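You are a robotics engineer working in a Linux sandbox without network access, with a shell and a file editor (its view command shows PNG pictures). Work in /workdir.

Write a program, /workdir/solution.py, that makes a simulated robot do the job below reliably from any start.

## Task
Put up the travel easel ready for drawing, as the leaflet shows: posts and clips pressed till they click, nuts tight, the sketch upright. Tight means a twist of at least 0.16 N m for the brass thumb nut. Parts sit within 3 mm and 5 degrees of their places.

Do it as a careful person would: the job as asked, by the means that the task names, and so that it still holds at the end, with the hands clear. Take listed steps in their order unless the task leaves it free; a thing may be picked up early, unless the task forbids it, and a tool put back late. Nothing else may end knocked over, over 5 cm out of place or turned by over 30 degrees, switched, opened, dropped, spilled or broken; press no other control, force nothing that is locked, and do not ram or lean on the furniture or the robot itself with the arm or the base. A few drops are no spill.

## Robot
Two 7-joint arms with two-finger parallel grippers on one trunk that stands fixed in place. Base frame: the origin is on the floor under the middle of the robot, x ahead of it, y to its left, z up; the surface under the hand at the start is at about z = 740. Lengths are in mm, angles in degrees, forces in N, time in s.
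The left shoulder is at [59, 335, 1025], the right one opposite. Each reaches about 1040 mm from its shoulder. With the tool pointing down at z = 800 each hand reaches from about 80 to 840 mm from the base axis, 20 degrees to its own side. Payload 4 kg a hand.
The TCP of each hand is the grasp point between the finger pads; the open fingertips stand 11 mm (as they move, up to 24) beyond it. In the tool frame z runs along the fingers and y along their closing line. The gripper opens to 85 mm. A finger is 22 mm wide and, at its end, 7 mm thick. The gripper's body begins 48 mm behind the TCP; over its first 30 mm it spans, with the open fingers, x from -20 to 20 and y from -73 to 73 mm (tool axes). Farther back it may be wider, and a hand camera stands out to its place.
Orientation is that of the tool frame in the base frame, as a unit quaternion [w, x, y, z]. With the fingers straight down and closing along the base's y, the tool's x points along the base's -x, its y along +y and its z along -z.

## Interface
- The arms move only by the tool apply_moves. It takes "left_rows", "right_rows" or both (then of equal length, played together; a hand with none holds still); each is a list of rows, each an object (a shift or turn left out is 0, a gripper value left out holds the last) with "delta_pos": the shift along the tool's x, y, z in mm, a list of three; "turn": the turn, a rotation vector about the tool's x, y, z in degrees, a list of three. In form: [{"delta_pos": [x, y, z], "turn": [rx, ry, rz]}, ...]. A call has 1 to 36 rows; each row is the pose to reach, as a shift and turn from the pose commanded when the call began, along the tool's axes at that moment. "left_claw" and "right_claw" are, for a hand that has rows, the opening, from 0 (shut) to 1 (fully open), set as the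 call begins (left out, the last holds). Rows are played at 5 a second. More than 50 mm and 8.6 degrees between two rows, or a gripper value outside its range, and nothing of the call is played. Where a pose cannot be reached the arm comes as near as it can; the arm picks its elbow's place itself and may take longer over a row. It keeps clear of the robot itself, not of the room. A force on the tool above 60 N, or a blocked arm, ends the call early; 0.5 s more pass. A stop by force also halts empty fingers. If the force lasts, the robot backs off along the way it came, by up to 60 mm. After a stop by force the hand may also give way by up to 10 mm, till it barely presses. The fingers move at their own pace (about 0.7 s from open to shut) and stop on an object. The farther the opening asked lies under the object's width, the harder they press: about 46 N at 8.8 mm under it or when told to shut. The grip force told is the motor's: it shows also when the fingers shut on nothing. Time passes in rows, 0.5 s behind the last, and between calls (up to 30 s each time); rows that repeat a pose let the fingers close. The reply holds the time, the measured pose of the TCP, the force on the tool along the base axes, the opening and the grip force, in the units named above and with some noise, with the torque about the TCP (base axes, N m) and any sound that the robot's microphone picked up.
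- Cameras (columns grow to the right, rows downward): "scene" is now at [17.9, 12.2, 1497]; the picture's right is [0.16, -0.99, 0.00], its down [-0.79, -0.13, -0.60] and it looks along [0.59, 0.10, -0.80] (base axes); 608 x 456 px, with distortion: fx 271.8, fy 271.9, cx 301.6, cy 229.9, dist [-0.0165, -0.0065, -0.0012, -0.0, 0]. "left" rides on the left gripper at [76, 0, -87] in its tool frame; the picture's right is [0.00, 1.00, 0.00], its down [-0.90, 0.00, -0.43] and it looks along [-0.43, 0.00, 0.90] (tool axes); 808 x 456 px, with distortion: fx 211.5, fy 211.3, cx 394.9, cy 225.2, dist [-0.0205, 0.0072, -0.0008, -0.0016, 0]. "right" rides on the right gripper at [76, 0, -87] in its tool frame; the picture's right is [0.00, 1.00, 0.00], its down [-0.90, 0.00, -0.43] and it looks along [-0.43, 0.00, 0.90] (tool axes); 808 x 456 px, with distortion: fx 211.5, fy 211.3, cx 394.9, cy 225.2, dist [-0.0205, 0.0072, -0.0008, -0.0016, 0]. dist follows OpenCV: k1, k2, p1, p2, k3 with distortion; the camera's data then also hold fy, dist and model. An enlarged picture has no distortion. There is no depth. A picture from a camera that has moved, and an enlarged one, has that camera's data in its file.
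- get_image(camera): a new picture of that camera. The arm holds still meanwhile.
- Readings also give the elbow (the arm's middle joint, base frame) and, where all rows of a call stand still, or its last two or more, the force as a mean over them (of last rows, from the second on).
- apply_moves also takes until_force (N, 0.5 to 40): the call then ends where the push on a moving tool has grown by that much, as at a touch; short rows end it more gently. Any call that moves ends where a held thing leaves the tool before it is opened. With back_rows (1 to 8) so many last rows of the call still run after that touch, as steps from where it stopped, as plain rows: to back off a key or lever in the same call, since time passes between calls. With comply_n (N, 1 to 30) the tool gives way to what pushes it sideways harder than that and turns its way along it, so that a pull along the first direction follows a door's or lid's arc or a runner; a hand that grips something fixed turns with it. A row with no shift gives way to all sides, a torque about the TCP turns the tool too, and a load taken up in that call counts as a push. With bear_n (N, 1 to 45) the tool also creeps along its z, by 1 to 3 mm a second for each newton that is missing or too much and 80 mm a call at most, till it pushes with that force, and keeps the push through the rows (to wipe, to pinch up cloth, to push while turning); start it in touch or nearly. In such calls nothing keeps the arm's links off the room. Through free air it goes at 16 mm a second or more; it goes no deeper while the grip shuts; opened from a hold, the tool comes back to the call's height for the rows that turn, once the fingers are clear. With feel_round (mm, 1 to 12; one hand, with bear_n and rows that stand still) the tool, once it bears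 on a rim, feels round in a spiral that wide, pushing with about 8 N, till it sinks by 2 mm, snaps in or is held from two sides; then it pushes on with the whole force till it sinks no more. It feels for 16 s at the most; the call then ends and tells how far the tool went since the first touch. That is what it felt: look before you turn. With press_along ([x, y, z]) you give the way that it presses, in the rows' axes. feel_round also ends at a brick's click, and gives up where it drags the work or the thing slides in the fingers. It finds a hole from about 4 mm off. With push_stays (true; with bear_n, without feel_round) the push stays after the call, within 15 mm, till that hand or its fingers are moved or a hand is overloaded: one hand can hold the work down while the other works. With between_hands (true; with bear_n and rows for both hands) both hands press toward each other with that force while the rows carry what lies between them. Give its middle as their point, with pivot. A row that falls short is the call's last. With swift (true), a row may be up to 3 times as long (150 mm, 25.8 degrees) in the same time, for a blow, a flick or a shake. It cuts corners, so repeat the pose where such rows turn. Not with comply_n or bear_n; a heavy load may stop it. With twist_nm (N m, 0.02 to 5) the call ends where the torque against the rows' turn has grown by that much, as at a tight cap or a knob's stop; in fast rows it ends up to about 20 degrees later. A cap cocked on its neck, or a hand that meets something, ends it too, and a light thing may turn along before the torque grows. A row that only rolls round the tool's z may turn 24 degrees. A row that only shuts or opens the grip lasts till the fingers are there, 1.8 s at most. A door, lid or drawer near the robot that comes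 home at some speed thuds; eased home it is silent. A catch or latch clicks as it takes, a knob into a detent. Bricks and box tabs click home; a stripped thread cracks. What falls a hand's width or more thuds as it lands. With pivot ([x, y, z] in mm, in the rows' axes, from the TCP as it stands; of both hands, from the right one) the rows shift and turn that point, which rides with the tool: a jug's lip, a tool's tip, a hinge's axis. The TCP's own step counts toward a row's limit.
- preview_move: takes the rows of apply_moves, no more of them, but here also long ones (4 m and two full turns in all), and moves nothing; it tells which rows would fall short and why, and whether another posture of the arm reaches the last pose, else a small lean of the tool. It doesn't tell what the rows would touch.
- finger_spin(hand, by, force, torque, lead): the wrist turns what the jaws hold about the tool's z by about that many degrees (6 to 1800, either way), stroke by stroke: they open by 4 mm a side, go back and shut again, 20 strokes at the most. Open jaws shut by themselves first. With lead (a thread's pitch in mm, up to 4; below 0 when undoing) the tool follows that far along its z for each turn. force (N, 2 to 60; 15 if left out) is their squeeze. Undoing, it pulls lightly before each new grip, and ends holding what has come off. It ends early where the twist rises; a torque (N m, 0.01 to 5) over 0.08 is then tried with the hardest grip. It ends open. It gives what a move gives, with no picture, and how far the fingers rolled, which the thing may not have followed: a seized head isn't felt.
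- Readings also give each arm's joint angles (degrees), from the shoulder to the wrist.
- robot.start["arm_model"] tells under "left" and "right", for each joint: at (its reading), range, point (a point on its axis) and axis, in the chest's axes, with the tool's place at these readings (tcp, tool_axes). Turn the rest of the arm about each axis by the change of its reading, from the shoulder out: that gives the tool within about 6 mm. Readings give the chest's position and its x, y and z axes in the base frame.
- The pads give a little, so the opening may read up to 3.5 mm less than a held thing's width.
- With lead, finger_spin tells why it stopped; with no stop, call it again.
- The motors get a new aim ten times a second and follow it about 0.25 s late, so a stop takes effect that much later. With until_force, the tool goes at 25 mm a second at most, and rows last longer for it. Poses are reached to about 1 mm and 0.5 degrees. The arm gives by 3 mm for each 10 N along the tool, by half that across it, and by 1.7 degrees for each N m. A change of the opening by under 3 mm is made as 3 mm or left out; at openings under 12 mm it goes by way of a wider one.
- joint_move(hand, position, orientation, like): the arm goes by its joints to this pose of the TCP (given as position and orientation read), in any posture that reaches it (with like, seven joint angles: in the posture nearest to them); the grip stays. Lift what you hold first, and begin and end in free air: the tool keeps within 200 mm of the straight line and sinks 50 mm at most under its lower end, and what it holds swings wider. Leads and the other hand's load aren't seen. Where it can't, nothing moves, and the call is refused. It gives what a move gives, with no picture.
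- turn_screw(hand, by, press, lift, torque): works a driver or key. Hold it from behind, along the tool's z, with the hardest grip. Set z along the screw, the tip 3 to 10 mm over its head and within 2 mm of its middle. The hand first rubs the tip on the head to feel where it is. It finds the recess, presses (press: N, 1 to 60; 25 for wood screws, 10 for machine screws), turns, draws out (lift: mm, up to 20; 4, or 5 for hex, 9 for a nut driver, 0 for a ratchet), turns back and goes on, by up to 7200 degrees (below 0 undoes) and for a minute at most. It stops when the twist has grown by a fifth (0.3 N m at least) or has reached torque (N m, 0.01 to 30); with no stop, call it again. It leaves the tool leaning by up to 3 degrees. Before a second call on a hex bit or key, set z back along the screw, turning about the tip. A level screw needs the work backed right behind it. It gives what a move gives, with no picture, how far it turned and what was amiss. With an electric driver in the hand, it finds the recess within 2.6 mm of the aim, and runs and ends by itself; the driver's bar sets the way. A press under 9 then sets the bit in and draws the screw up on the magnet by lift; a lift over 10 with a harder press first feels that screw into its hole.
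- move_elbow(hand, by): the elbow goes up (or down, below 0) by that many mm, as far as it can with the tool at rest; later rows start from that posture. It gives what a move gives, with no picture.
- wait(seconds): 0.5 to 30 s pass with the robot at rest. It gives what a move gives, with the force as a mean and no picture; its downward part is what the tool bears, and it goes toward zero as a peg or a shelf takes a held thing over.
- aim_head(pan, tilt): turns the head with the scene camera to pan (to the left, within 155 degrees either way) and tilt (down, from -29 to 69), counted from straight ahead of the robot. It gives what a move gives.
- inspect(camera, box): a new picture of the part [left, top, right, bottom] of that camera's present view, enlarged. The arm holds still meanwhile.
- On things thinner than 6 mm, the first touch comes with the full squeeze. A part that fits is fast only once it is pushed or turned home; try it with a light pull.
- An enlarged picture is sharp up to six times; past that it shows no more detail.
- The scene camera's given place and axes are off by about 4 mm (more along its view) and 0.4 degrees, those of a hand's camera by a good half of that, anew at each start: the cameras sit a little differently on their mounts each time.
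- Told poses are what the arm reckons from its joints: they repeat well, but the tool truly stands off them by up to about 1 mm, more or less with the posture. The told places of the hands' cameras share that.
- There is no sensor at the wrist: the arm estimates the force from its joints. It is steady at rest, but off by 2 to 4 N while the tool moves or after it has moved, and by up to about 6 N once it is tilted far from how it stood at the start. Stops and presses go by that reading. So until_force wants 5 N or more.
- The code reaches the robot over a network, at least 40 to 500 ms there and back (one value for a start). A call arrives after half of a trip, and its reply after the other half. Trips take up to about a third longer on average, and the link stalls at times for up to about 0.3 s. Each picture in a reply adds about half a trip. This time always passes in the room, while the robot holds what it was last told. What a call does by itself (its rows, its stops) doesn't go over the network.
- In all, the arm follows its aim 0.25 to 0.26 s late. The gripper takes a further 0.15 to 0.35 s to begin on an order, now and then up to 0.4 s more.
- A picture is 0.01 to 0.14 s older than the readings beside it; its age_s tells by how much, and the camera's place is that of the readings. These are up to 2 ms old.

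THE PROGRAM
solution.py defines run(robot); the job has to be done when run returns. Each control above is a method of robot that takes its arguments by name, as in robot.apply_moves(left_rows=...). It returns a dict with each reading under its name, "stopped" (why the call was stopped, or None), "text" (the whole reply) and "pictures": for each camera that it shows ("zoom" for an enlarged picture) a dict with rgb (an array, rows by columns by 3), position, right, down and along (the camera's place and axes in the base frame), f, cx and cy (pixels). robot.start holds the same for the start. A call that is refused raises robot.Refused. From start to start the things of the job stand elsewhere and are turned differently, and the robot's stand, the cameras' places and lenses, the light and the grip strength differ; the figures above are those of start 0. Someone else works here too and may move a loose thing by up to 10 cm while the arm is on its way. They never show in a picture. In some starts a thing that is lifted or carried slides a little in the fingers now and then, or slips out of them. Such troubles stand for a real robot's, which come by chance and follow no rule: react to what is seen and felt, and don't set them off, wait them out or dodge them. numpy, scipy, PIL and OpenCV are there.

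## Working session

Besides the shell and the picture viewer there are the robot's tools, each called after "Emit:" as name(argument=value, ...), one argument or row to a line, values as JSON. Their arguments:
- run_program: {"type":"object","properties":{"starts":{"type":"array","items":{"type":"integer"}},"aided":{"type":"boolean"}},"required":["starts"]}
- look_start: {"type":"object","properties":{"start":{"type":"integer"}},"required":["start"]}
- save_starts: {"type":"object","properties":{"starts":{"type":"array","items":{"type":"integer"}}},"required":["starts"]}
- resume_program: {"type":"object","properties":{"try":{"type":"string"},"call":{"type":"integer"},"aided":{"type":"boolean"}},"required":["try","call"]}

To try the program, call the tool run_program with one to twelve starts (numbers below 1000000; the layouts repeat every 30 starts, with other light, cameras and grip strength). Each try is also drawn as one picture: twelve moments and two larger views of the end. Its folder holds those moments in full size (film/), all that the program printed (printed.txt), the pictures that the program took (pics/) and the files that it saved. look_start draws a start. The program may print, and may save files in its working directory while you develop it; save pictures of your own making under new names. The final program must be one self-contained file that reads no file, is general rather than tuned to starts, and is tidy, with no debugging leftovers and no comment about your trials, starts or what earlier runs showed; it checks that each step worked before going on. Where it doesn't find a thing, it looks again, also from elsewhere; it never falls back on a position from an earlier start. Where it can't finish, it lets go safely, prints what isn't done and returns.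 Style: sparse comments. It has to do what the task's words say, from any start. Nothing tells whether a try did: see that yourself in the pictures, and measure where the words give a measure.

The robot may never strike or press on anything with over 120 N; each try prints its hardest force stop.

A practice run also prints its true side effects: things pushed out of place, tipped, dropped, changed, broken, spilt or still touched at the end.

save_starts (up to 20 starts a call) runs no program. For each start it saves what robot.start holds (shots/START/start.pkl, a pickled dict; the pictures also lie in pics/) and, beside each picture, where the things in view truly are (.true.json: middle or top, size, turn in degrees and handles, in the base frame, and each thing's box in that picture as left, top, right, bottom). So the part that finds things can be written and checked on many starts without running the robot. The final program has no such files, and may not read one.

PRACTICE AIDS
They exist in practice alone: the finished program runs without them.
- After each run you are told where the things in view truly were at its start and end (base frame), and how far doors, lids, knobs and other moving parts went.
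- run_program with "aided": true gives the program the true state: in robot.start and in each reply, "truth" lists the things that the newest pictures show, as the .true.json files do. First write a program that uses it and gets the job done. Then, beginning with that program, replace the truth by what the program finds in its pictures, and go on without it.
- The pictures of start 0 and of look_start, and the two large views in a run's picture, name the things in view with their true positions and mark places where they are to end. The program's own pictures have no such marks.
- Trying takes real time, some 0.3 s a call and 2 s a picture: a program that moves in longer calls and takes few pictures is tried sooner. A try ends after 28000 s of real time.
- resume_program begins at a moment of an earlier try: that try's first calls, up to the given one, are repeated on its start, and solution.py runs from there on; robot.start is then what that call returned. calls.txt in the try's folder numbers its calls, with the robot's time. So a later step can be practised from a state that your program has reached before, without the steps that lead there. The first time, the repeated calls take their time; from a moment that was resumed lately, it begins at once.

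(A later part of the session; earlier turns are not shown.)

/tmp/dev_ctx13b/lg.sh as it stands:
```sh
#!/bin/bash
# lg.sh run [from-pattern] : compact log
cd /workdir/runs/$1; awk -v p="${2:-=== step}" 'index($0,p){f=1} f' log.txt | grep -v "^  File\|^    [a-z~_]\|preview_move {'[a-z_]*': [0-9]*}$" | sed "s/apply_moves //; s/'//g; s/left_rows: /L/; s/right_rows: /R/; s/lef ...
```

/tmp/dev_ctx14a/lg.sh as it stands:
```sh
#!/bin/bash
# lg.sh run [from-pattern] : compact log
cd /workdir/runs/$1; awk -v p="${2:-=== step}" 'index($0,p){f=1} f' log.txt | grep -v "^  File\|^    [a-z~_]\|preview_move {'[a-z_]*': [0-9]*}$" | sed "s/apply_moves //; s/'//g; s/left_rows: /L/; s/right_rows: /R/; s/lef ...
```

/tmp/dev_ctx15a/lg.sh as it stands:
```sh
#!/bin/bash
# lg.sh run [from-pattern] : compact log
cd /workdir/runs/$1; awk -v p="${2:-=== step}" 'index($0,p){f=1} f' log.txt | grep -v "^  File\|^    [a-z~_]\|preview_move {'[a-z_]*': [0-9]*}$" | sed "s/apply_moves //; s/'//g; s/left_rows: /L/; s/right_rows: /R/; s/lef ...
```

Emit:
run_program(
  starts=[207,208,209,210,211,212,213,214,215,216],
)

```text
start 207: the program ran to its end; ended at 1407 s after 541 calls; force stops 0; side effects: none; picture: runs/037_start207/film.png
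truly, at the start (base frame, mm): travel easel base middle [521.0, 166.0, 751.0], turned -88.0 degrees; easel cross rail middle [535.0, 366.0, 746.0], turned 0.0 degrees; sloping easel arm middle [329.0, -58.0, 762.0], turned 178.0 degrees; sloping easel arm middle [537.0, -100.0, 762.0], turned -93.0 degrees; easel ledge middle [526.0, 445.0, 752.0], turned 2.0 degrees; notched plywood board middle [549.0, 594.0, 824.0], turned -23.0 degrees; spiral drawing pad middle [527.0, 544.0, 820.0], turned -23.0 degrees; green drafting pencil middle [336.0, 142.0, 756.0], turned -98.0 degrees; blue gum eraser middle [664.0, 69.0, 753.0], turned -106.0 degrees; sealed sepia bottle middle [720.0, -299.0, 776.0], turned 140.0 degrees; short easel post middle [390.0, -121.0, 750.0], turned -79.0 degrees; short easel post middle [564.0, -324.0, 750.0], turned 155.0 degrees; tall easel post middle [497.0, -179.0, 804.0], turned 10.0 degrees; tall easel post middle [544.0, -171.0, 804.0], turned -80.0 degrees; brass thumb nut middle [628.0, -46.0, 746.0], turned 105.0 degrees; brass thumb nut middle [344.0, 343.0, 746.0], turned 19.0 degrees
truly, at the end (base frame, mm): travel easel base middle [513.0, 169.0, 751.0], turned -88.0 degrees; easel cross rail middle [580.0, 207.0, 798.0], turned -88.0 degrees; sloping easel arm middle [500.0, 319.0, 845.0], turned -88.0 degrees; sloping easel arm middle [509.0, 90.0, 845.0], turned -88.0 degrees; easel ledge middle [437.0, 202.0, 820.0], turned -88.0 degrees; notched plywood board middle [532.0, 206.0, 850.0], turned -88.0 degrees; spiral drawing pad middle [523.0, 207.0, 859.0], turned -88.0 degrees; green drafting pencil middle [422.0, 202.0, 824.0], turned -88.0 degrees; blue gum eraser middle [503.0, 27.0, 763.0], turned -178.0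 degrees; sealed sepia bottle middle [452.0, 26.0, 784.0], turned -150.0 degrees; short easel post middle [439.0, 317.0, 774.0], turned -88.0 degrees; short easel post middle [448.0, 87.0, 774.0], turned -88.0 degrees; tall easel post middle [575.0, 322.0, 806.0], turned -88.0 degrees; tall easel post middle [583.0, 92.0, 806.0], turned -88.0 degrees; brass thumb nut middle [429.0, 317.0, 832.0], turned -9.0 degrees; brass thumb nut middle [438.0, 87.0, 832.0], turned -78.0 degrees
the right arm: the arm slipped out
the right arm: the arm slipped out
the right arm: the arm slipped out
the left clip: the clip slipped out
The easel is ready.
on easel: 17, calls 541, real 1622 s

start 208: the program ran to its end; ended at 1292 s after 472 calls; force stops 0; side effects: none; picture: runs/037_start208/film.png
truly, at the start (base frame, mm): travel easel base middle [600.0, 158.0, 751.0], turned -95.0 degrees; easel cross rail middle [612.0, 374.0, 746.0], turned 2.0 degrees; sloping easel arm middle [535.0, -46.0, 762.0], turned -89.0 degrees; sloping easel arm middle [629.0, -103.0, 762.0], turned -95.0 degrees; easel ledge middle [523.0, 436.0, 752.0], turned -180.0 degrees; notched plywood board middle [616.0, 580.0, 824.0], turned -19.0 degrees; spiral drawing pad middle [597.0, 530.0, 820.0], turned -19.0 degrees; green drafting pencil middle [430.0, 202.0, 756.0], turned -85.0 degrees; blue gum eraser middle [740.0, -293.0, 753.0], turned 150.0 degrees; sealed sepia bottle middle [791.0, -229.0, 776.0], turned 42.0 degrees; short easel post middle [391.0, -104.0, 750.0], turned -99.0 degrees; short easel post middle [431.0, 63.0, 750.0], turned 177.0 degrees; tall easel post middle [560.0, -176.0, 804.0], turned -4.0 degrees; tall easel post middle [607.0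, -179.0, 804.0], turned -94.0 degrees; brass thumb nut middle [376.0, -310.0, 746.0], turned -97.0 degrees; brass thumb nut middle [557.0, -242.0, 746.0], turned 155.0 degrees
truly, at the end (base frame, mm): travel easel base middle [591.0, 161.0, 751.0], turned -96.0 degrees; easel cross rail middle [663.0, 190.0, 798.0], turned -95.0 degrees; sloping easel arm middle [599.0, 312.0, 845.0], turned -96.0 degrees; sloping easel arm middle [577.0, 83.0, 845.0], turned -96.0 degrees; easel ledge middle [520.0, 204.0, 820.0], turned -96.0 degrees; notched plywood board middle [616.0, 196.0, 850.0], turned -96.0 degrees; spiral drawing pad middle [607.0, 196.0, 859.0], turned -96.0 degrees; green drafting pencil middle [506.0, 205.0, 824.0], turned -96.0 degrees; blue gum eraser middle [563.0, 22.0, 763.0], turned 175.0 degrees; sealed sepia bottle middle [512.0, 28.0, 784.0], turned 114.0 degrees; short easel post middle [538.0, 318.0, 774.0], turned -96.0 degrees; short easel post middle [516.0, 89.0, 774.0], turned -96.0 degrees; tall easel post middle [674.0, 305.0, 806.0], turned -96.0 degrees; tall easel post middle [651.0, 76.0, 806.0], turned -96.0 degrees; brass thumb nut middle [506.0, 90.0, 832.0], turned -80.0 degrees; brass thumb nut middle [528.0, 319.0, 832.0], turned 54.0 degrees
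the board: the board slipped out
The easel is ready.
on easel: 17, calls 472, real 1612 s

start 209: the program ran to its end; ended at 1283 s after 516 calls; force stops 0; side effects: none; picture: runs/037_start209/film.png
truly, at the start (base frame, mm): travel easel base middle [489.0, 14.0, 751.0], turned -101.0 degrees; easel cross rail middle [470.0, 225.0, 746.0], turned 0.0 degrees; sloping easel arm middle [509.0, -191.0, 762.0], turned -89.0 degrees; sloping easel arm middle [647.0, -260.0, 762.0], turned -85.0 degrees; easel ledge middle [445.0, 301.0, 752.0], turned 9.0 degrees; notched plywood board middle [503.0, 468.0, 824.0], turned -20.0 degrees; spiral drawing pad middle [483.0, 418.0, 820.0], turned -20.0 degrees; green drafting pencil middle [312.0, -1.0, 756.0], turned -80.0 degrees; blue gum eraser middle [716.0, -331.0, 753.0], turned 155.0 degrees; sealed sepia bottle middle [564.0, -434.0, 776.0], turned 167.0 degrees; short easel post middle [333.0, -422.0, 750.0], turned -12.0 degrees; short easel post middle [491.0, -241.0, 750.0], turned -145.0 degrees; tall easel post middle [500.0, -338.0, 804.0], turned -10.0 degrees; tall easel post middle [547.0, -346.0, 804.0], turned -100.0 degrees; brass thumb nut middle [392.0, -331.0, 746.0], turned 172.0 degrees; brass thumb nut middle [516.0, -492.0, 746.0], turned -38.0 degrees
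truly, at the end (base frame, mm): travel easel base middle [485.0, 2.0, 751.0], turned -102.0 degrees; easel cross rail middle [560.0, 24.0, 798.0], turned 78.0 degrees; sloping easel arm middle [462.0, -74.0, 845.0], turned -102.0 degrees; sloping easel arm middle [510.0, 151.0, 845.0], turned -102.0 degrees; easel ledge middle [419.0, 52.0, 820.0], turned -102.0 degrees; notched plywood board middle [513.0, 32.0, 850.0], turned -102.0 degrees; spiral drawing pad middle [504.0, 34.0, 859.0], turned -102.0 degrees; green drafting pencil middle [404.0, 54.0, 824.0], turned -102.0 degrees; blue gum eraser middle [441.0, -133.0, 763.0], turned -13.0 degrees; sealed sepia bottle middle [391.0, -122.0, 784.0], turned 128.0 degrees; short easel post middle [450.0, 164.0, 774.0], turned -102.0 degrees; short easel post middle [402.0, -61.0, 774.0], turned -102.0 degrees; tall easel post middle [535.0, -89.0, 806.0], turned -102.0 degrees; tall easel post middle [583.0, 136.0, 806.0], turned -102.0 degrees; brass thumb nut middle [392.0, -59.0, 832.0], turned -102.0 degrees; brass thumb nut middle [440.0, 166.0, 832.0], turned -91.0 degrees
the rail: the rail slipped out
the left nut: the nut slipped out
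The easel is ready.
on easel: 17, calls 516, real 1553 s

start 210: the program ran to its end; ended at 1187 s after 474 calls; force stops 0; side effects: none; picture: runs/037_start210/film.png
truly, at the start (base frame, mm): travel easel base middle [603.0, 119.0, 751.0], turned -97.0 degrees; easel cross rail middle [567.0, 327.0, 746.0], turned -1.0 degrees; sloping easel arm middle [392.0, -270.0, 762.0], turned 171.0 degrees; sloping easel arm middle [564.0, -154.0, 762.0], turned -91.0 degrees; easel ledge middle [553.0, 392.0, 752.0], turned 3.0 degrees; notched plywood board middle [518.0, 534.0, 824.0], turned -6.0 degrees; spiral drawing pad middle [512.0, 480.0, 820.0], turned -6.0 degrees; green drafting pencil middle [439.0, 185.0, 756.0], turned -84.0 degrees; blue gum eraser middle [705.0, -315.0, 753.0], turned -159.0 degrees; sealed sepia bottle middle [493.0, -360.0, 776.0], turned 12.0 degrees; short easel post middle [507.0, -276.0, 750.0], turned 178.0 degrees; short easel post middle [437.0, 12.0, 750.0], turned 104.0 degrees; tall easel post middle [556.0, -215.0, 804.0], turned 0.0 degrees; tall easel post middle [604.0, -215.0, 804.0], turned -90.0 degrees; brass thumb nut middle [430.0, -136.0, 746.0], turned 179.0 degrees; brass thumb nut middle [449.0, -60.0, 746.0], turned -145.0 degrees
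truly, at the end (base frame, mm): travel easel base middle [599.0, 122.0, 751.0], turned -96.0 degrees; easel cross rail middle [670.0, 150.0, 798.0], turned -96.0 degrees; sloping easel arm middle [607.0, 273.0, 845.0], turned -96.0 degrees; sloping easel arm middle [584.0, 44.0, 845.0], turned -96.0 degrees; easel ledge middle [528.0, 165.0, 820.0], turned -96.0 degrees; notched plywood board middle [623.0, 155.0, 850.0], turned -96.0 degrees; spiral drawing pad middle [614.0, 157.0, 859.0], turned -96.0 degrees; green drafting pencil middle [513.0, 167.0, 824.0], turned -96.0 degrees; blue gum eraser middle [570.0, -17.0, 763.0], turned -6.0 degrees; sealed sepia bottle middle [518.0, -11.0, 784.0], turned -7.0 degrees; short easel post middle [546.0, 279.0, 774.0], turned -96.0 degrees; short easel post middle [523.0, 50.0, 774.0], turned -96.0 degrees; tall easel post middle [682.0, 265.0, 806.0], turned -96.0 degrees; tall easel post middle [658.0, 36.0, 806.0], turned -96.0 degrees; brass thumb nut middle [536.0, 280.0, 832.0], turned -102.0 degrees; brass thumb nut middle [513.0, 51.0, 832.0], turned 64.0 degrees
the ledge: the ledge is not where it was
The easel is ready.
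on easel: 17, calls 474, real 1501 s

start 211: the program ran to its end; ended at 1213 s after 459 calls; force stops 0; side effects: none; picture: runs/037_start211/film.png
truly, at the start (base frame, mm): travel easel base middle [650.0, 108.0, 751.0], turned -83.0 degrees; easel cross rail middle [629.0, 322.0, 746.0], turned 0.0 degrees; sloping easel arm middle [654.0, -96.0, 762.0], turned -91.0 degrees; sloping easel arm middle [615.0, -353.0, 762.0], turned -157.0 degrees; easel ledge middle [714.0, 400.0, 752.0], turned -5.0 degrees; notched plywood board middle [597.0, 537.0, 824.0], turned -8.0 degrees; spiral drawing pad middle [588.0, 484.0, 820.0], turned -8.0 degrees; green drafting pencil middle [495.0, 162.0, 756.0], turned -104.0 degrees; blue gum eraser middle [441.0, -288.0, 753.0], turned -151.0 degrees; sealed sepia bottle middle [448.0, -159.0, 776.0], turned -24.0 degrees; short easel post middle [428.0, -8.0, 750.0], turned -45.0 degrees; short easel post middle [504.0, -298.0, 750.0], turned -118.0 degrees; tall easel post middle [608.0, -179.0, 804.0], turned -14.0 degrees; tall easel post middle [655.0, -191.0, 804.0], turned -104.0 degrees; brass thumb nut middle [497.0, -69.0, 746.0], turned -153.0 degrees; brass thumb nut middle [426.0, -84.0, 746.0], turned -165.0 degrees
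truly, at the end (base frame, mm): travel easel base middle [648.0, 106.0, 751.0], turned -81.0 degrees; easel cross rail middle [710.0, 151.0, 798.0], turned 99.0 degrees; sloping easel arm middle [653.0, 26.0, 845.0], turned -81.0 degrees; sloping easel arm middle [618.0, 254.0, 845.0], turned -81.0 degrees; easel ledge middle [569.0, 130.0, 820.0], turned -81.0 degrees; notched plywood board middle [664.0, 143.0, 850.0], turned -81.0 degrees; spiral drawing pad middle [655.0, 144.0, 859.0], turned -81.0 degrees; green drafting pencil middle [554.0, 127.0, 824.0], turned -81.0 degrees; blue gum eraser middle [655.0, -36.0, 763.0], turned 9.0 degrees; sealed sepia bottle middle [604.0, -43.0, 784.0], turned 110.0 degrees; short easel post middle [558.0, 245.0, 774.0], turned -81.0 degrees; short easel post middle [593.0, 17.0, 774.0], turned -81.0 degrees; tall easel post middle [692.0, 265.0, 806.0], turned -81.0 degrees; tall easel post middle [727.0, 38.0, 806.0], turned -81.0 degrees; brass thumb nut middle [548.0, 243.0, 832.0], turned 180.0 degrees; brass thumb nut middle [583.0, 16.0, 832.0], turned -161.0 degrees
The easel is ready.
on easel: 17, calls 457, real 1492 s

start 212: the program ran to its end; ended at 1189 s after 455 calls; force stops 0; side effects: none; picture: runs/037_start212/film.png
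truly, at the start (base frame, mm): travel easel base middle [562.0, -50.0, 751.0], turned -90.0 degrees; easel cross rail middle [575.0, 169.0, 746.0], turned -3.0 degrees; sloping easel arm middle [800.0, -401.0, 762.0], turned -168.0 degrees; sloping easel arm middle [506.0, -272.0, 762.0], turned 88.0 degrees; easel ledge middle [584.0, 240.0, 752.0], turned 2.0 degrees; notched plywood board middle [593.0, 368.0, 824.0], turned 7.0 degrees; spiral drawing pad middle [598.0, 315.0, 820.0], turned 7.0 degrees; green drafting pencil middle [437.0, -5.0, 756.0], turned -89.0 degrees; blue gum eraser middle [388.0, -38.0, 753.0], turned 99.0 degrees; sealed sepia bottle middle [530.0, -461.0, 776.0], turned 164.0 degrees; short easel post middle [426.0, -390.0, 750.0], turned 6.0 degrees; short easel post middle [699.0, -167.0, 750.0], turned 67.0 degrees; tall easel post middle [548.0, -370.0, 804.0], turned -1.0 degrees; tall easel post middle [596.0, -370.0, 804.0], turned -91.0 degrees; brass thumb nut middle [730.0, -248.0, 746.0], turned -50.0 degrees; brass thumb nut middle [415.0, -483.0, 746.0], turned -32.0 degrees
truly, at the end (base frame, mm): travel easel base middle [556.0, -51.0, 751.0], turned -90.0 degrees; easel cross rail middle [624.0, -15.0, 798.0], turned -90.0 degrees; sloping easel arm middle [550.0, -130.0, 845.0], turned -90.0 degrees; sloping easel arm middle [549.0, 100.0, 845.0], turned -90.0 degrees; easel ledge middle [481.0, -15.0, 820.0], turned -90.0 degrees; notched plywood board middle [577.0, -16.0, 850.0], turned -90.0 degrees; spiral drawing pad middle [568.0, -15.0, 859.0], turned -90.0 degrees; green drafting pencil middle [467.0, -16.0, 824.0], turned -90.0 degrees; blue gum eraser middle [541.0, -193.0, 763.0], turned 180.0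 degrees; sealed sepia bottle middle [491.0, -193.0, 784.0], turned 73.0 degrees; short easel post middle [488.0, -130.0, 774.0], turned -90.0 degrees; short easel post middle [488.0, 100.0, 774.0], turned -90.0 degrees; tall easel post middle [624.0, 100.0, 806.0], turned -90.0 degrees; tall easel post middle [624.0, -130.0, 806.0], turned -90.0 degrees; brass thumb nut middle [478.0, -130.0, 832.0], turned -59.0 degrees; brass thumb nut middle [478.0, 100.0, 832.0], turned 58.0 degrees
The easel is ready.
on easel: 17, calls 455, real 1490 s

start 213: the program ran to its end; ended at 1274 s after 482 calls; force stops 0; side effects: none; picture: runs/037_start213/film.png
truly, at the start (base frame, mm): travel easel base middle [563.0, 67.0, 751.0], turned -88.0 degrees; easel cross rail middle [584.0, 269.0, 746.0], turned 1.0 degrees; sloping easel arm middle [379.0, 116.0, 762.0], turned 1.0 degrees; sloping easel arm middle [595.0, -212.0, 762.0], turned -90.0 degrees; easel ledge middle [589.0, 361.0, 752.0], turned -11.0 degrees; notched plywood board middle [681.0, 506.0, 824.0], turned -2.0 degrees; spiral drawing pad middle [678.0, 452.0, 820.0], turned -2.0 degrees; green drafting pencil middle [434.0, 35.0, 756.0], turned -93.0 degrees; blue gum eraser middle [431.0, -117.0, 753.0], turned 64.0 degrees; sealed sepia bottle middle [715.0, -10.0, 776.0], turned -14.0 degrees; short easel post middle [707.0, -333.0, 750.0], turned -4.0 degrees; short easel post middle [651.0, -410.0, 750.0], turned -69.0 degrees; tall easel post middle [521.0, -262.0, 804.0], turned 0.0 degrees; tall easel post middle [569.0, -262.0, 804.0], turned -90.0 degrees; brass thumb nut middle [383.0, -271.0, 746.0], turned 165.0 degrees; brass thumb nut middle [621.0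, -164.0, 746.0], turned 117.0 degrees
truly, at the end (base frame, mm): travel easel base middle [558.0, 69.0, 751.0], turned -87.0 degrees; easel cross rail middle [624.0, 108.0, 798.0], turned 93.0 degrees; sloping easel arm middle [543.0, 219.0, 845.0], turned -87.0 degrees; sloping easel arm middle [556.0, -10.0, 845.0], turned -87.0 degrees; easel ledge middle [481.0, 101.0, 820.0], turned -87.0 degrees; notched plywood board middle [577.0, 106.0, 850.0], turned -87.0 degrees; spiral drawing pad middle [568.0, 106.0, 859.0], turned -87.0 degrees; green drafting pencil middle [466.0, 101.0, 824.0], turned -87.0 degrees; blue gum eraser middle [551.0, -73.0, 763.0], turned 3.0 degrees; sealed sepia bottle middle [500.0, -75.0, 784.0], turned 29.0 degrees; short easel post middle [495.0, -14.0, 774.0], turned -87.0 degrees; short easel post middle [482.0, 216.0, 774.0], turned -86.0 degrees; tall easel post middle [617.0, 223.0, 806.0], turned -87.0 degrees; tall easel post middle [630.0, -6.0, 806.0], turned -87.0 degrees; brass thumb nut middle [484.0, -14.0, 832.0], turned 137.0 degrees; brass thumb nut middle [471.0, 215.0, 832.0], turned 77.0 degrees
the right short post: the short post did not come between the fingers
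The easel is ready.
on easel: 17, calls 482, real 1501 s

start 214: the program ran to its end; ended at 1248 s after 432 calls; force stops 0; side effects: none; picture: runs/037_start214/film.png
truly, at the start (base frame, mm): travel easel base middle [421.0, -29.0, 751.0], turned -93.0 degrees; easel cross rail middle [361.0, 178.0, 746.0], turned -2.0 degrees; sloping easel arm middle [402.0, -245.0, 762.0], turned -81.0 degrees; sloping easel arm middle [428.0, -302.0, 762.0], turned -90.0 degrees; easel ledge middle [412.0, 246.0, 752.0], turned -3.0 degrees; notched plywood board middle [455.0, 390.0, 824.0], turned 18.0 degrees; spiral drawing pad middle [471.0, 338.0, 820.0], turned 18.0 degrees; green drafting pencil middle [269.0, 52.0, 756.0], turned -100.0 degrees; blue gum eraser middle [254.0, -240.0, 753.0], turned 159.0 degrees; sealed sepia bottle middle [267.0, -308.0, 776.0], turned -114.0 degrees; short easel post middle [592.0, -248.0, 750.0], turned -51.0 degrees; short easel post middle [518.0, -486.0, 750.0], turned 122.0 degrees; tall easel post middle [393.0, -364.0, 804.0], turned 2.0 degrees; tall easel post middle [440.0, -362.0, 804.0], turned -88.0 degrees; brass thumb nut middle [237.0, -121.0, 746.0], turned 118.0 degrees; brass thumb nut middle [341.0, -487.0, 746.0], turned 147.0 degrees
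truly, at the end (base frame, mm): travel easel base middle [417.0, -27.0, 751.0], turned -93.0 degrees; easel cross rail middle [487.0, 5.0, 798.0], turned -93.0 degrees; sloping easel arm middle [418.0, 124.0, 845.0], turned -93.0 degrees; sloping easel arm middle [406.0, -106.0, 845.0], turned -93.0 degrees; easel ledge middle [344.0, 12.0, 820.0], turned -93.0 degrees; notched plywood board middle [440.0, 7.0, 850.0], turned -93.0 degrees; spiral drawing pad middle [431.0, 9.0, 859.0], turned -93.0 degrees; green drafting pencil middle [330.0, 13.0, 824.0], turned -93.0 degrees; blue gum eraser middle [394.0, -168.0, 763.0], turned 177.0 degrees; sealed sepia bottle middle [344.0, -165.0, 784.0], turned -62.0 degrees; short easel post middle [357.0, 127.0, 774.0], turned -93.0 degrees; short easel post middle [345.0, -103.0, 774.0], turned -93.0 degrees; tall easel post middle [481.0, -110.0, 806.0], turned -93.0 degrees; tall easel post middle [493.0, 120.0, 806.0], turned -93.0 degrees; brass thumb nut middle [335.0, -102.0, 832.0], turned 178.0 degrees; brass thumb nut middle [347.0, 127.0, 832.0], turned -123.0 degrees
the right clip: it is not in its place
The easel is ready.
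on easel: 17, calls 432, real 1521 s

start 215: the program ran to its end; ended at 1226 s after 477 calls; force stops 0; side effects: none; picture: runs/037_start215/film.png
truly, at the start (base frame, mm): travel easel base middle [461.0, 125.0, 751.0], turned -90.0 degrees; easel cross rail middle [435.0, 341.0, 746.0], turned 4.0 degrees; sloping easel arm middle [425.0, -347.0, 762.0], turned 102.0 degrees; sloping easel arm middle [464.0, -161.0, 762.0], turned -91.0 degrees; easel ledge middle [528.0, 433.0, 752.0], turned 7.0 degrees; notched plywood board middle [420.0, 573.0, 824.0], turned 7.0 degrees; spiral drawing pad middle [425.0, 519.0, 820.0], turned 7.0 degrees; green drafting pencil middle [331.0, 168.0, 756.0], turned -93.0 degrees; blue gum eraser middle [344.0, -129.0, 753.0], turned 88.0 degrees; sealed sepia bottle middle [622.0, 134.0, 776.0], turned 129.0 degrees; short easel post middle [274.0, 56.0, 750.0], turned 113.0 degrees; short easel post middle [531.0, -93.0, 750.0], turned -90.0 degrees; tall easel post middle [499.0, -211.0, 804.0], turned -1.0 degrees; tall easel post middle [547.0, -212.0, 804.0], turned -91.0 degrees; brass thumb nut middle [635.0, -141.0, 746.0], turned -81.0 degrees; brass thumb nut middle [476.0, -268.0, 746.0], turned 95.0 degrees
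truly, at the end (base frame, mm): travel easel base middle [454.0, 126.0, 751.0], turned -89.0 degrees; easel cross rail middle [522.0, 162.0, 798.0], turned 91.0 degrees; sloping easel arm middle [446.0, 277.0, 845.0], turned -89.0 degrees; sloping easel arm middle [448.0, 47.0, 845.0], turned -89.0 degrees; easel ledge middle [379.0, 161.0, 820.0], turned -89.0 degrees; notched plywood board middle [475.0, 161.0, 850.0], turned -89.0 degrees; spiral drawing pad middle [466.0, 164.0, 859.0], turned -89.0 degrees; green drafting pencil middle [364.0, 161.0, 824.0], turned -89.0 degrees; blue gum eraser middle [441.0, -16.0, 763.0], turned 1.0 degrees; sealed sepia bottle middle [390.0, -16.0, 784.0], turned 35.0 degrees; short easel post middle [385.0, 276.0, 774.0], turned -89.0 degrees; short easel post middle [387.0, 46.0, 774.0], turned -89.0 degrees; tall easel post middle [521.0, 278.0, 806.0], turned -90.0 degrees; tall easel post middle [523.0, 48.0, 806.0], turned -89.0 degrees; brass thumb nut middle [377.0, 47.0, 832.0], turned -90.0 degrees; brass thumb nut middle [374.0, 276.0, 832.0], turned 43.0 degrees
the rail: the rail did not come between the fingers
The easel is ready.
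on easel: 17, calls 477, real 1528 s

start 216: the program ran to its end; ended at 1305 s after 505 calls; force stops 0; side effects: none; picture: runs/037_start216/film.png
truly, at the start (base frame, mm): travel easel base middle [472.0, 44.0, 751.0], turned -96.0 degrees; easel cross rail middle [465.0, 262.0, 746.0], turned -2.0 degrees; sloping easel arm middle [381.0, -469.0, 762.0], turned -76.0 degrees; sloping easel arm middle [512.0, -179.0, 762.0], turned -92.0 degrees; easel ledge middle [469.0, 332.0, 752.0], turned 0.0 degrees; notched plywood board middle [429.0, 473.0, 824.0], turned 14.0 degrees; spiral drawing pad middle [441.0, 420.0, 820.0], turned 14.0 degrees; green drafting pencil middle [300.0, 80.0, 756.0], turned -96.0 degrees; blue gum eraser middle [314.0, -248.0, 753.0], turned 88.0 degrees; sealed sepia bottle middle [680.0, -232.0, 776.0], turned -153.0 degrees; short easel post middle [608.0, -368.0, 750.0], turned -101.0 degrees; short easel post middle [624.0, -92.0, 750.0], turned -137.0 degrees; tall easel post middle [461.0, -270.0, 804.0], turned -5.0 degrees; tall easel post middle [509.0, -275.0, 804.0], turned -95.0 degrees; brass thumb nut middle [331.0, -57.0, 746.0], turned -127.0 degrees; brass thumb nut middle [261.0, -57.0, 746.0], turned 59.0 degrees
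truly, at the end (base frame, mm): travel easel base middle [467.0, 48.0, 751.0], turned -94.0 degrees; easel cross rail middle [538.0, 78.0, 798.0], turned -94.0 degrees; sloping easel arm middle [471.0, 199.0, 845.0], turned -94.0 degrees; sloping easel arm middle [455.0, -30.0, 845.0], turned -94.0 degrees; easel ledge middle [395.0, 89.0, 820.0], turned -94.0 degrees; notched plywood board middle [491.0, 82.0, 850.0], turned -94.0 degrees; spiral drawing pad middle [482.0, 84.0, 859.0], turned -94.0 degrees; green drafting pencil middle [381.0, 91.0, 824.0], turned -94.0 degrees; blue gum eraser middle [442.0, -92.0, 763.0], turned 176.0 degrees; sealed sepia bottle middle [391.0, -88.0, 784.0], turned 176.0 degrees; short easel post middle [394.0, -26.0, 774.0], turned -94.0 degrees; short easel post middle [410.0, 203.0, 774.0], turned -95.0 degrees; tall easel post middle [546.0, 193.0, 806.0], turned -94.0 degrees; tall easel post middle [529.0, -36.0, 806.0], turned -95.0 degrees; brass thumb nut middle [400.0, 204.0, 832.0], turned -172.0 degrees; brass thumb nut middle [384.0, -25.0, 832.0], turned 75.0 degrees
the left arm: the arm slipped out
The easel is ready.
on easel: 17, calls 505, real 1508 s
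```

```bash
cd /workdir/dev; cat ver.py; ls /workdir/runs | tail -12
```

```text
"""ver.py: lines 'name  4 posts(x y)  ledge board pad pencil (x y)' -> offsets in the easel's frame"""
import sys, numpy as np
for l in sys.stdin:
    n,*v=l.split(); P=np.array(v,float).reshape(-1,2); posts=P[:4]; c=posts.mean(0)
    s=posts[:2].mean(0); t=posts[2:].mean(0); a=posts[0]-posts[1]; b=posts[2]-posts[3]; a*=-np.sign(a[1]); b*=-np.sign(b[1])
    X=(a+b)/np.linalg.norm(a+b); Y=np.array([-X[1],X[0]])
    print(n,' '.join(f"{k} {(p-c)@X:+.1f},{(p-c)@Y:.1f}" for k,p in zip(('ledge','board','pad','pencil'),P[4:])))
036_start4
036_start7
037_start207
037_start208
037_start209
037_start210
037_start211
037_start212
037_start213
037_start214
037_start215
037_start216
```

```bash
cd /workdir/dev; python ver.py <<'EOF'
207 439 317 448 87 575 322 583 92 437 202 532 206 523 207 422 202
208 538 318 516 89 674 305 651 76 520 204 616 196 607 196 506 205
209 450 164 402 -61 535 -89 583 136 419 52 513 32 504 34 404 54
210 546 279 523 50 682 265 658 36 528 165 623 155 614 157 513 167
211 558 245 593 17 692 265 727 38 569 130 664 143 655 144 554 127
212 488 -130 488 100 624 100 624 -130 481 -15 577 -16 568 -15 467 -16
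213 495 -14 482 216 617 223 630 -6 481 101 577 106 568 106 466 101
214 357 127 345 -103 481 -110 493 120 344 12 440 7 431 9 330 13
215 385 276 387 46 521 278 523 48 379 161 475 161 466 164 364 161
216 394 -26 410 203 546 193 529 -36 395 89 491 82 482 84 381 91
EOF
ls /workdir/runs/037_start208 /workdir/runs/037_start208/film; ./lg.sh 037_start208 "slip|left the tool|heard" 220 | tail -20
```

```text
207 ledge -0.2,-74.3 board -0.7,20.8 pad -2.1,11.8 pencil -0.8,-89.3
208 ledge +0.3,-75.1 board -1.1,21.2 pad -0.2,12.3 pencil +0.7,-89.1
209 ledge +1.2,-74.9 board +1.1,21.2 pad +1.0,12.0 pencil +2.3,-90.0
210 ledge +0.1,-74.6 board +0.4,20.9 pad -0.7,11.7 pencil -0.3,-89.8
211 ledge -0.1,-74.4 board +1.5,21.5 pad -0.8,12.8 pencil +0.6,-89.6
212 ledge +0.0,-75.0 board +1.0,21.0 pad +0.0,12.0 pencil +1.0,-89.0
213 ledge -0.5,-75.1 board -0.1,21.0 pad -0.6,12.1 pencil -1.3,-90.1
214 ledge +0.4,-75.1 board +0.4,21.0 pad -1.1,12.0 pencil +0.1,-89.1
215 ledge +0.3,-75.0 board +1.2,21.0 pad -1.9,12.0 pencil +0.2,-90.0
216 ledge -0.1,-75.0 board -0.0,21.3 pad -1.4,12.2 pencil -1.1,-89.1
/workdir/runs/037_start208:
calls.txt
film
film.png
log.txt
look1.pkl
look104.pkl
look112.pkl
look118.pkl
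look125.pkl
look130.pkl
look133.pkl
look140.pkl
look145.pkl
look150.pkl
look157.pkl
look162.pkl
look169.pkl
look178.pkl
look18.pkl
look183.pkl
look189.pkl
look196.pkl
look2.pkl
look207.pkl
look21.pkl
look214.pkl
look222.pkl
look227.pkl
look235.pkl
look243.pkl
look250.pkl
look26.pkl
look266.pkl
look267.pkl
look270.pkl
look277.pkl
look284.pkl
look287.pkl
look294.pkl
look301.pkl
look307.pkl
look314.pkl
look324.pkl
look33.pkl
look331.pkl
look334.pkl
look337.pkl
look36.pkl
look364.pkl
look369.pkl
look377.pkl
look387.pkl
look394.pkl
look397.pkl
look400.pkl
look422.pkl
look427.pkl
look43.pkl
look434.pkl
look439.pkl
look442.pkl
look449.pkl
look454.pkl
look459.pkl
look466.pkl
look470.pkl
look52.pkl
look57.pkl
look64.pkl
look71.pkl
look74.pkl
look81.pkl
look88.pkl
look96.pkl
pics
printed.txt
solution.py
state0.pkl
state1.pkl
state10.pkl
state11.pkl
state12.pkl
state13.pkl
state14.pkl
state15.pkl
state16.pkl
state17.pkl
state2.pkl
state3.pkl
state4.pkl
state5.pkl
state6.pkl
state7.pkl
state8.pkl
state9.pkl
state_end.pkl
v0001_stock.jpg
v0002_stock.jpg
v0018_stock.jpg
v0021_stock.jpg
v0026_stock.jpg
v0033_stock.jpg
v0036_pre.jpg
v0043_easel.jpg
v0052_easel.jpg
v0057_pre.jpg
v0064_easel.jpg
v0071_easel.jpg
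v0074_pre.jpg
v0081_easel.jpg
v0088_easel.jpg
v0096_pre.jpg
v0104_easel.jpg
v0112_easel.jpg
v0118_pre.jpg
v0125_easel.jpg
v0130_easel.jpg
v0133_pre.jpg
v0140_easel.jpg
v0145_easel.jpg
v0150_pre.jpg
v0157_easel.jpg
v0162_easel.jpg
v0169_pre.jpg
v0178_easel.jpg
v0183_easel.jpg
v0189_pre.jpg
v0196_pre.jpg
v0207_pre.jpg
v0214_easel.jpg
v0222_easel.jpg
v0227_pre.jpg
v0235_easel.jpg
v0243_easel.jpg
v0250_pre.jpg
v0266_pre.jpg
v0267_pre.jpg
v0270_pre.jpg
v0277_easel.jpg
v0284_easel.jpg
v0287_pre.jpg
v0294_easel.jpg
v0301_easel.jpg
v0307_pre.jpg
v0314_pre.jpg
v0324_pre.jpg
v0331_easel.jpg
v0334_easel.jpg
v0337_easel.jpg
v0364_easel.jpg
v0369_pre.jpg
v0377_pre.jpg
v0387_pre.jpg
v0394_easel.jpg
v0397_easel.jpg
v0400_easel.jpg
v0422_easel.jpg
v0427_pre.jpg
v0434_easel.jpg
v0439_easel.jpg
v0442_pre.jpg
v0449_easel.jpg
v0454_easel.jpg
v0459_pre.jpg
v0466_easel.jpg
v0470_easel.jpg

/workdir/runs/037_start208/film:
00_0s.png
01_51s.png
02_94s.png
03_123s.png
04_158s.png
05_229s.png
06_290s.png
07_400s.png
08_588s.png
09_854s.png
10_1169s.png
11_1292s.png
```

View /workdir/runs/037_start208/film.png

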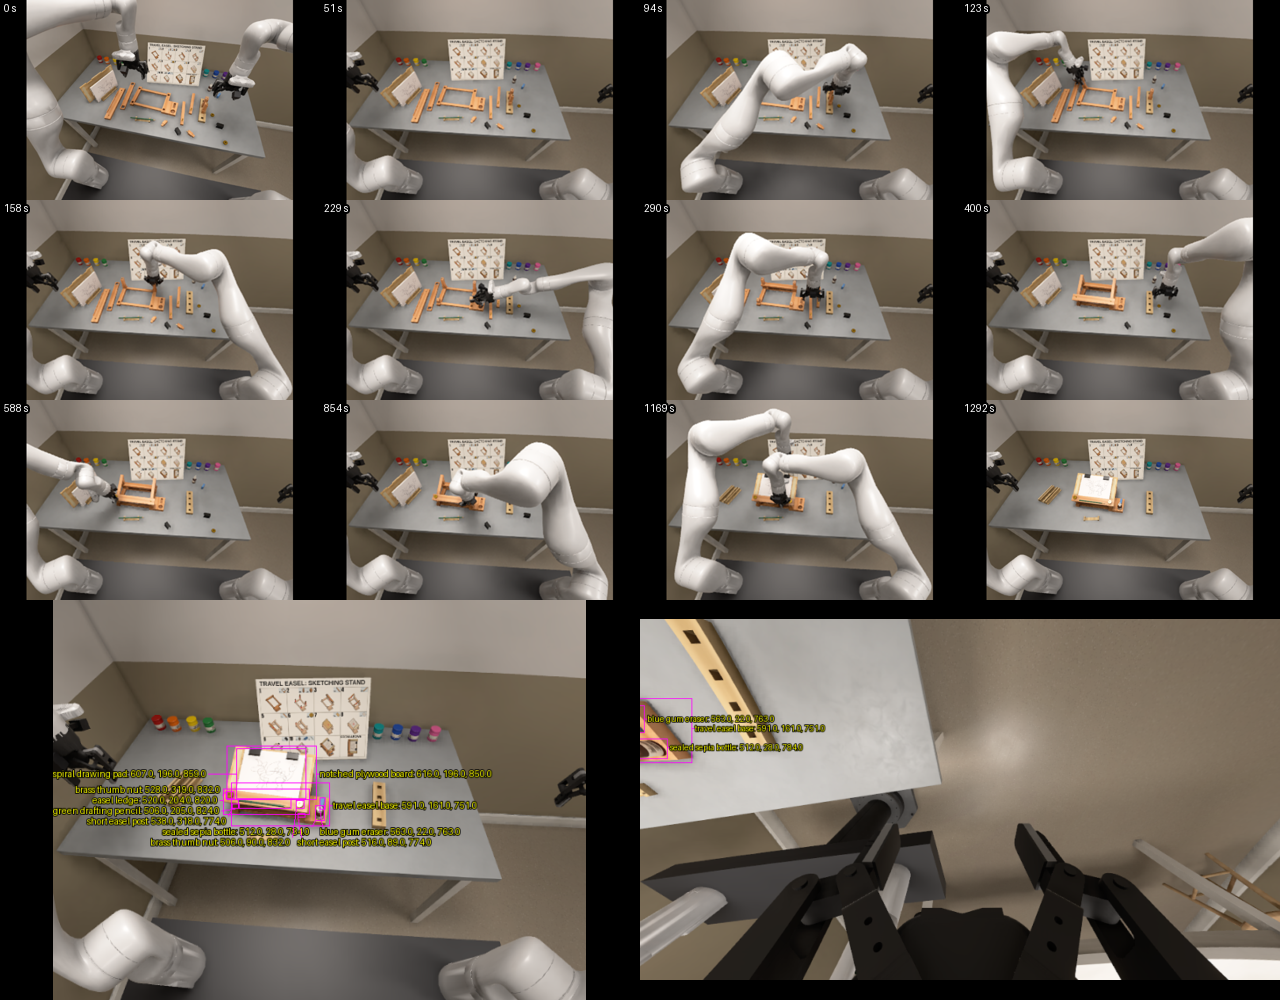

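```bash
cd /workdir/dev; cat lg.sh lg2.sh; grep -n -i "slipped\|left the tool" ../runs/037_start207/log.txt | cut -c1-260; echo; grep -n -i "slipped\|left the tool" ../runs/037_start208/log.txt | cut -c1-260; cat build.py
```

```text
#!/bin/bash
# lg.sh run [from-pattern] : compact log
cd /workdir/runs/$1; awk -v p="${2:-=== step}" 'index($0,p){f=1} f' log.txt | grep -v "^  File\|^    [a-z~_]\|preview_move {'[a-z_]*': [0-9]*}$" | sed "s/apply_moves //; s/'//g; s/left_rows: /L/; s/right_rows: /R/; s/left_claw/claw/; s/right_claw/claw/" | cut -c1-${3:-230}
#!/bin/bash
# lg2.sh run from to : terse log between call numbers
cd /workdir/runs/$1; awk -v a="$2" -v b="$3" '$1 ~ /^#/ && substr($1,2)+0 >= a {f=1} f{ if ($1 ~ /^#/ && substr($1,2)+0 > b) exit; print}' log.txt | grep -v "^  File\|^    [a-z~_]\|preview_move {'[a-z_]*': [0-9]*}$\|^> \(measure\|let_go\|put\|insert\|check\)" | sed "s/apply_moves //; s/'//g; s/left_rows: /L/; s/right_rows: /R/; s/left_claw/claw/; s/right_claw/claw/; s/ t[0-9]* p/ p/; s/the commanded pose is now the measured one//g; s/the force on the tool changed by as much as was asked/touch/g; s/| stopped in row.*touch;//; s/stopped in row//; s/^  *//" | if [ -z "$5" ]; then sed 's/ j\[[-0-9,]*\]//'; else cat; fi | cut -c1-${4:-200}
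318:   #157 apply_moves {'right_rows': 5} t333 p[532.3,-99.4,800.0] F[-0.4,-0.6,-1.2] w0.0 g31.0 j[15,47,-20,88,19,49,-44] STOP stopped in row 4 (right hand): the held thing left the tool; the commanded pose is now the measured one | stopped in row 4 (right ha
319:! take: the arm slipped out
321:! attempt: the arm slipped out
342:   #179 apply_moves {'left_rows': 5} t374 p[532.4,-99.5,802.6] F[0.6,-0.1,0.1] w0.0 g33.7 j[42,57,-1,59,1,63,-40] STOP stopped in row 5 (left hand): the held thing left the tool; the commanded pose is now the measured one | stopped in row 5 (left hand): th
343:! take: the arm slipped out
345:! attempt: the arm slipped out
363:   #199 apply_moves {'right_rows': 5} t408 p[539.0,-103.1,802.8] F[-2.6,-0.1,1.2] w0.0 g30.9 j[6,58,-32,69,20,72,-41] STOP stopped in row 5 (right hand): the held thing left the tool; the commanded pose is now the measured one | stopped in row 5 (right han
364:! take: the arm slipped out
366:! attempt: the arm slipped out
639:   #340 apply_moves {'right_rows': 21} t1026 p[678.7,-172.8,817.1] F[-1.3,0.2,0.2] w0.0 g21.3 j[10,57,-11,57,11,66,7] STOP stopped in row 12 (right hand): the held thing left the tool; the commanded pose is now the measured one | stopped in row 12 (right h
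640:! lay_down: the clip slipped out
641:! attempt: the clip slipped out

508:   #254 apply_moves {'left_rows': 5} t880 p[609.2,579.2,936.4] F[0.2,1.9,-3.5] w0.0 g40.2 j[-41,40,-20,75,2,57,46] STOP stopped in row 5 (left hand): the held thing left the tool; the commanded pose is now the measured one | stopped in row 5 (left hand): t
509:! take: the board slipped out
511:! attempt: the board slipped out
"""build.py final | dev [until] [run_dir first]"""
import sys, os, pickle, base64, zlib, glob
D=os.path.dirname(os.path.abspath(__file__))
src=''.join(open(f).read() for f in sorted(glob.glob(D+'/[a-j]_*.py')))
if sys.argv[1]!='final':
    until=int(sys.argv[2]) if len(sys.argv)>2 else 99
    resume,first='',0
    if len(sys.argv)>3:
        first=int(sys.argv[4]); raw=open(f'{D}/../runs/{sys.argv[3]}/state{first}.pkl','rb').read()
        resume=base64.b64encode(zlib.compress(raw)).decode(); print('resume', sys.argv[3], 'call', pickle.loads(raw)['n'])
    src+=f"\nUNTIL, FIRST, RESUME = {until}, {first}, {resume!r}\n"+open(D+'/z_trace.py').read()
    if os.path.exists(D+'/y_extra.py'): src+=open(D+'/y_extra.py').read()
compile(src,'solution.py','exec')
open(D+'/../solution.py','w').write(src); print(len(src.splitlines()),'lines')
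```

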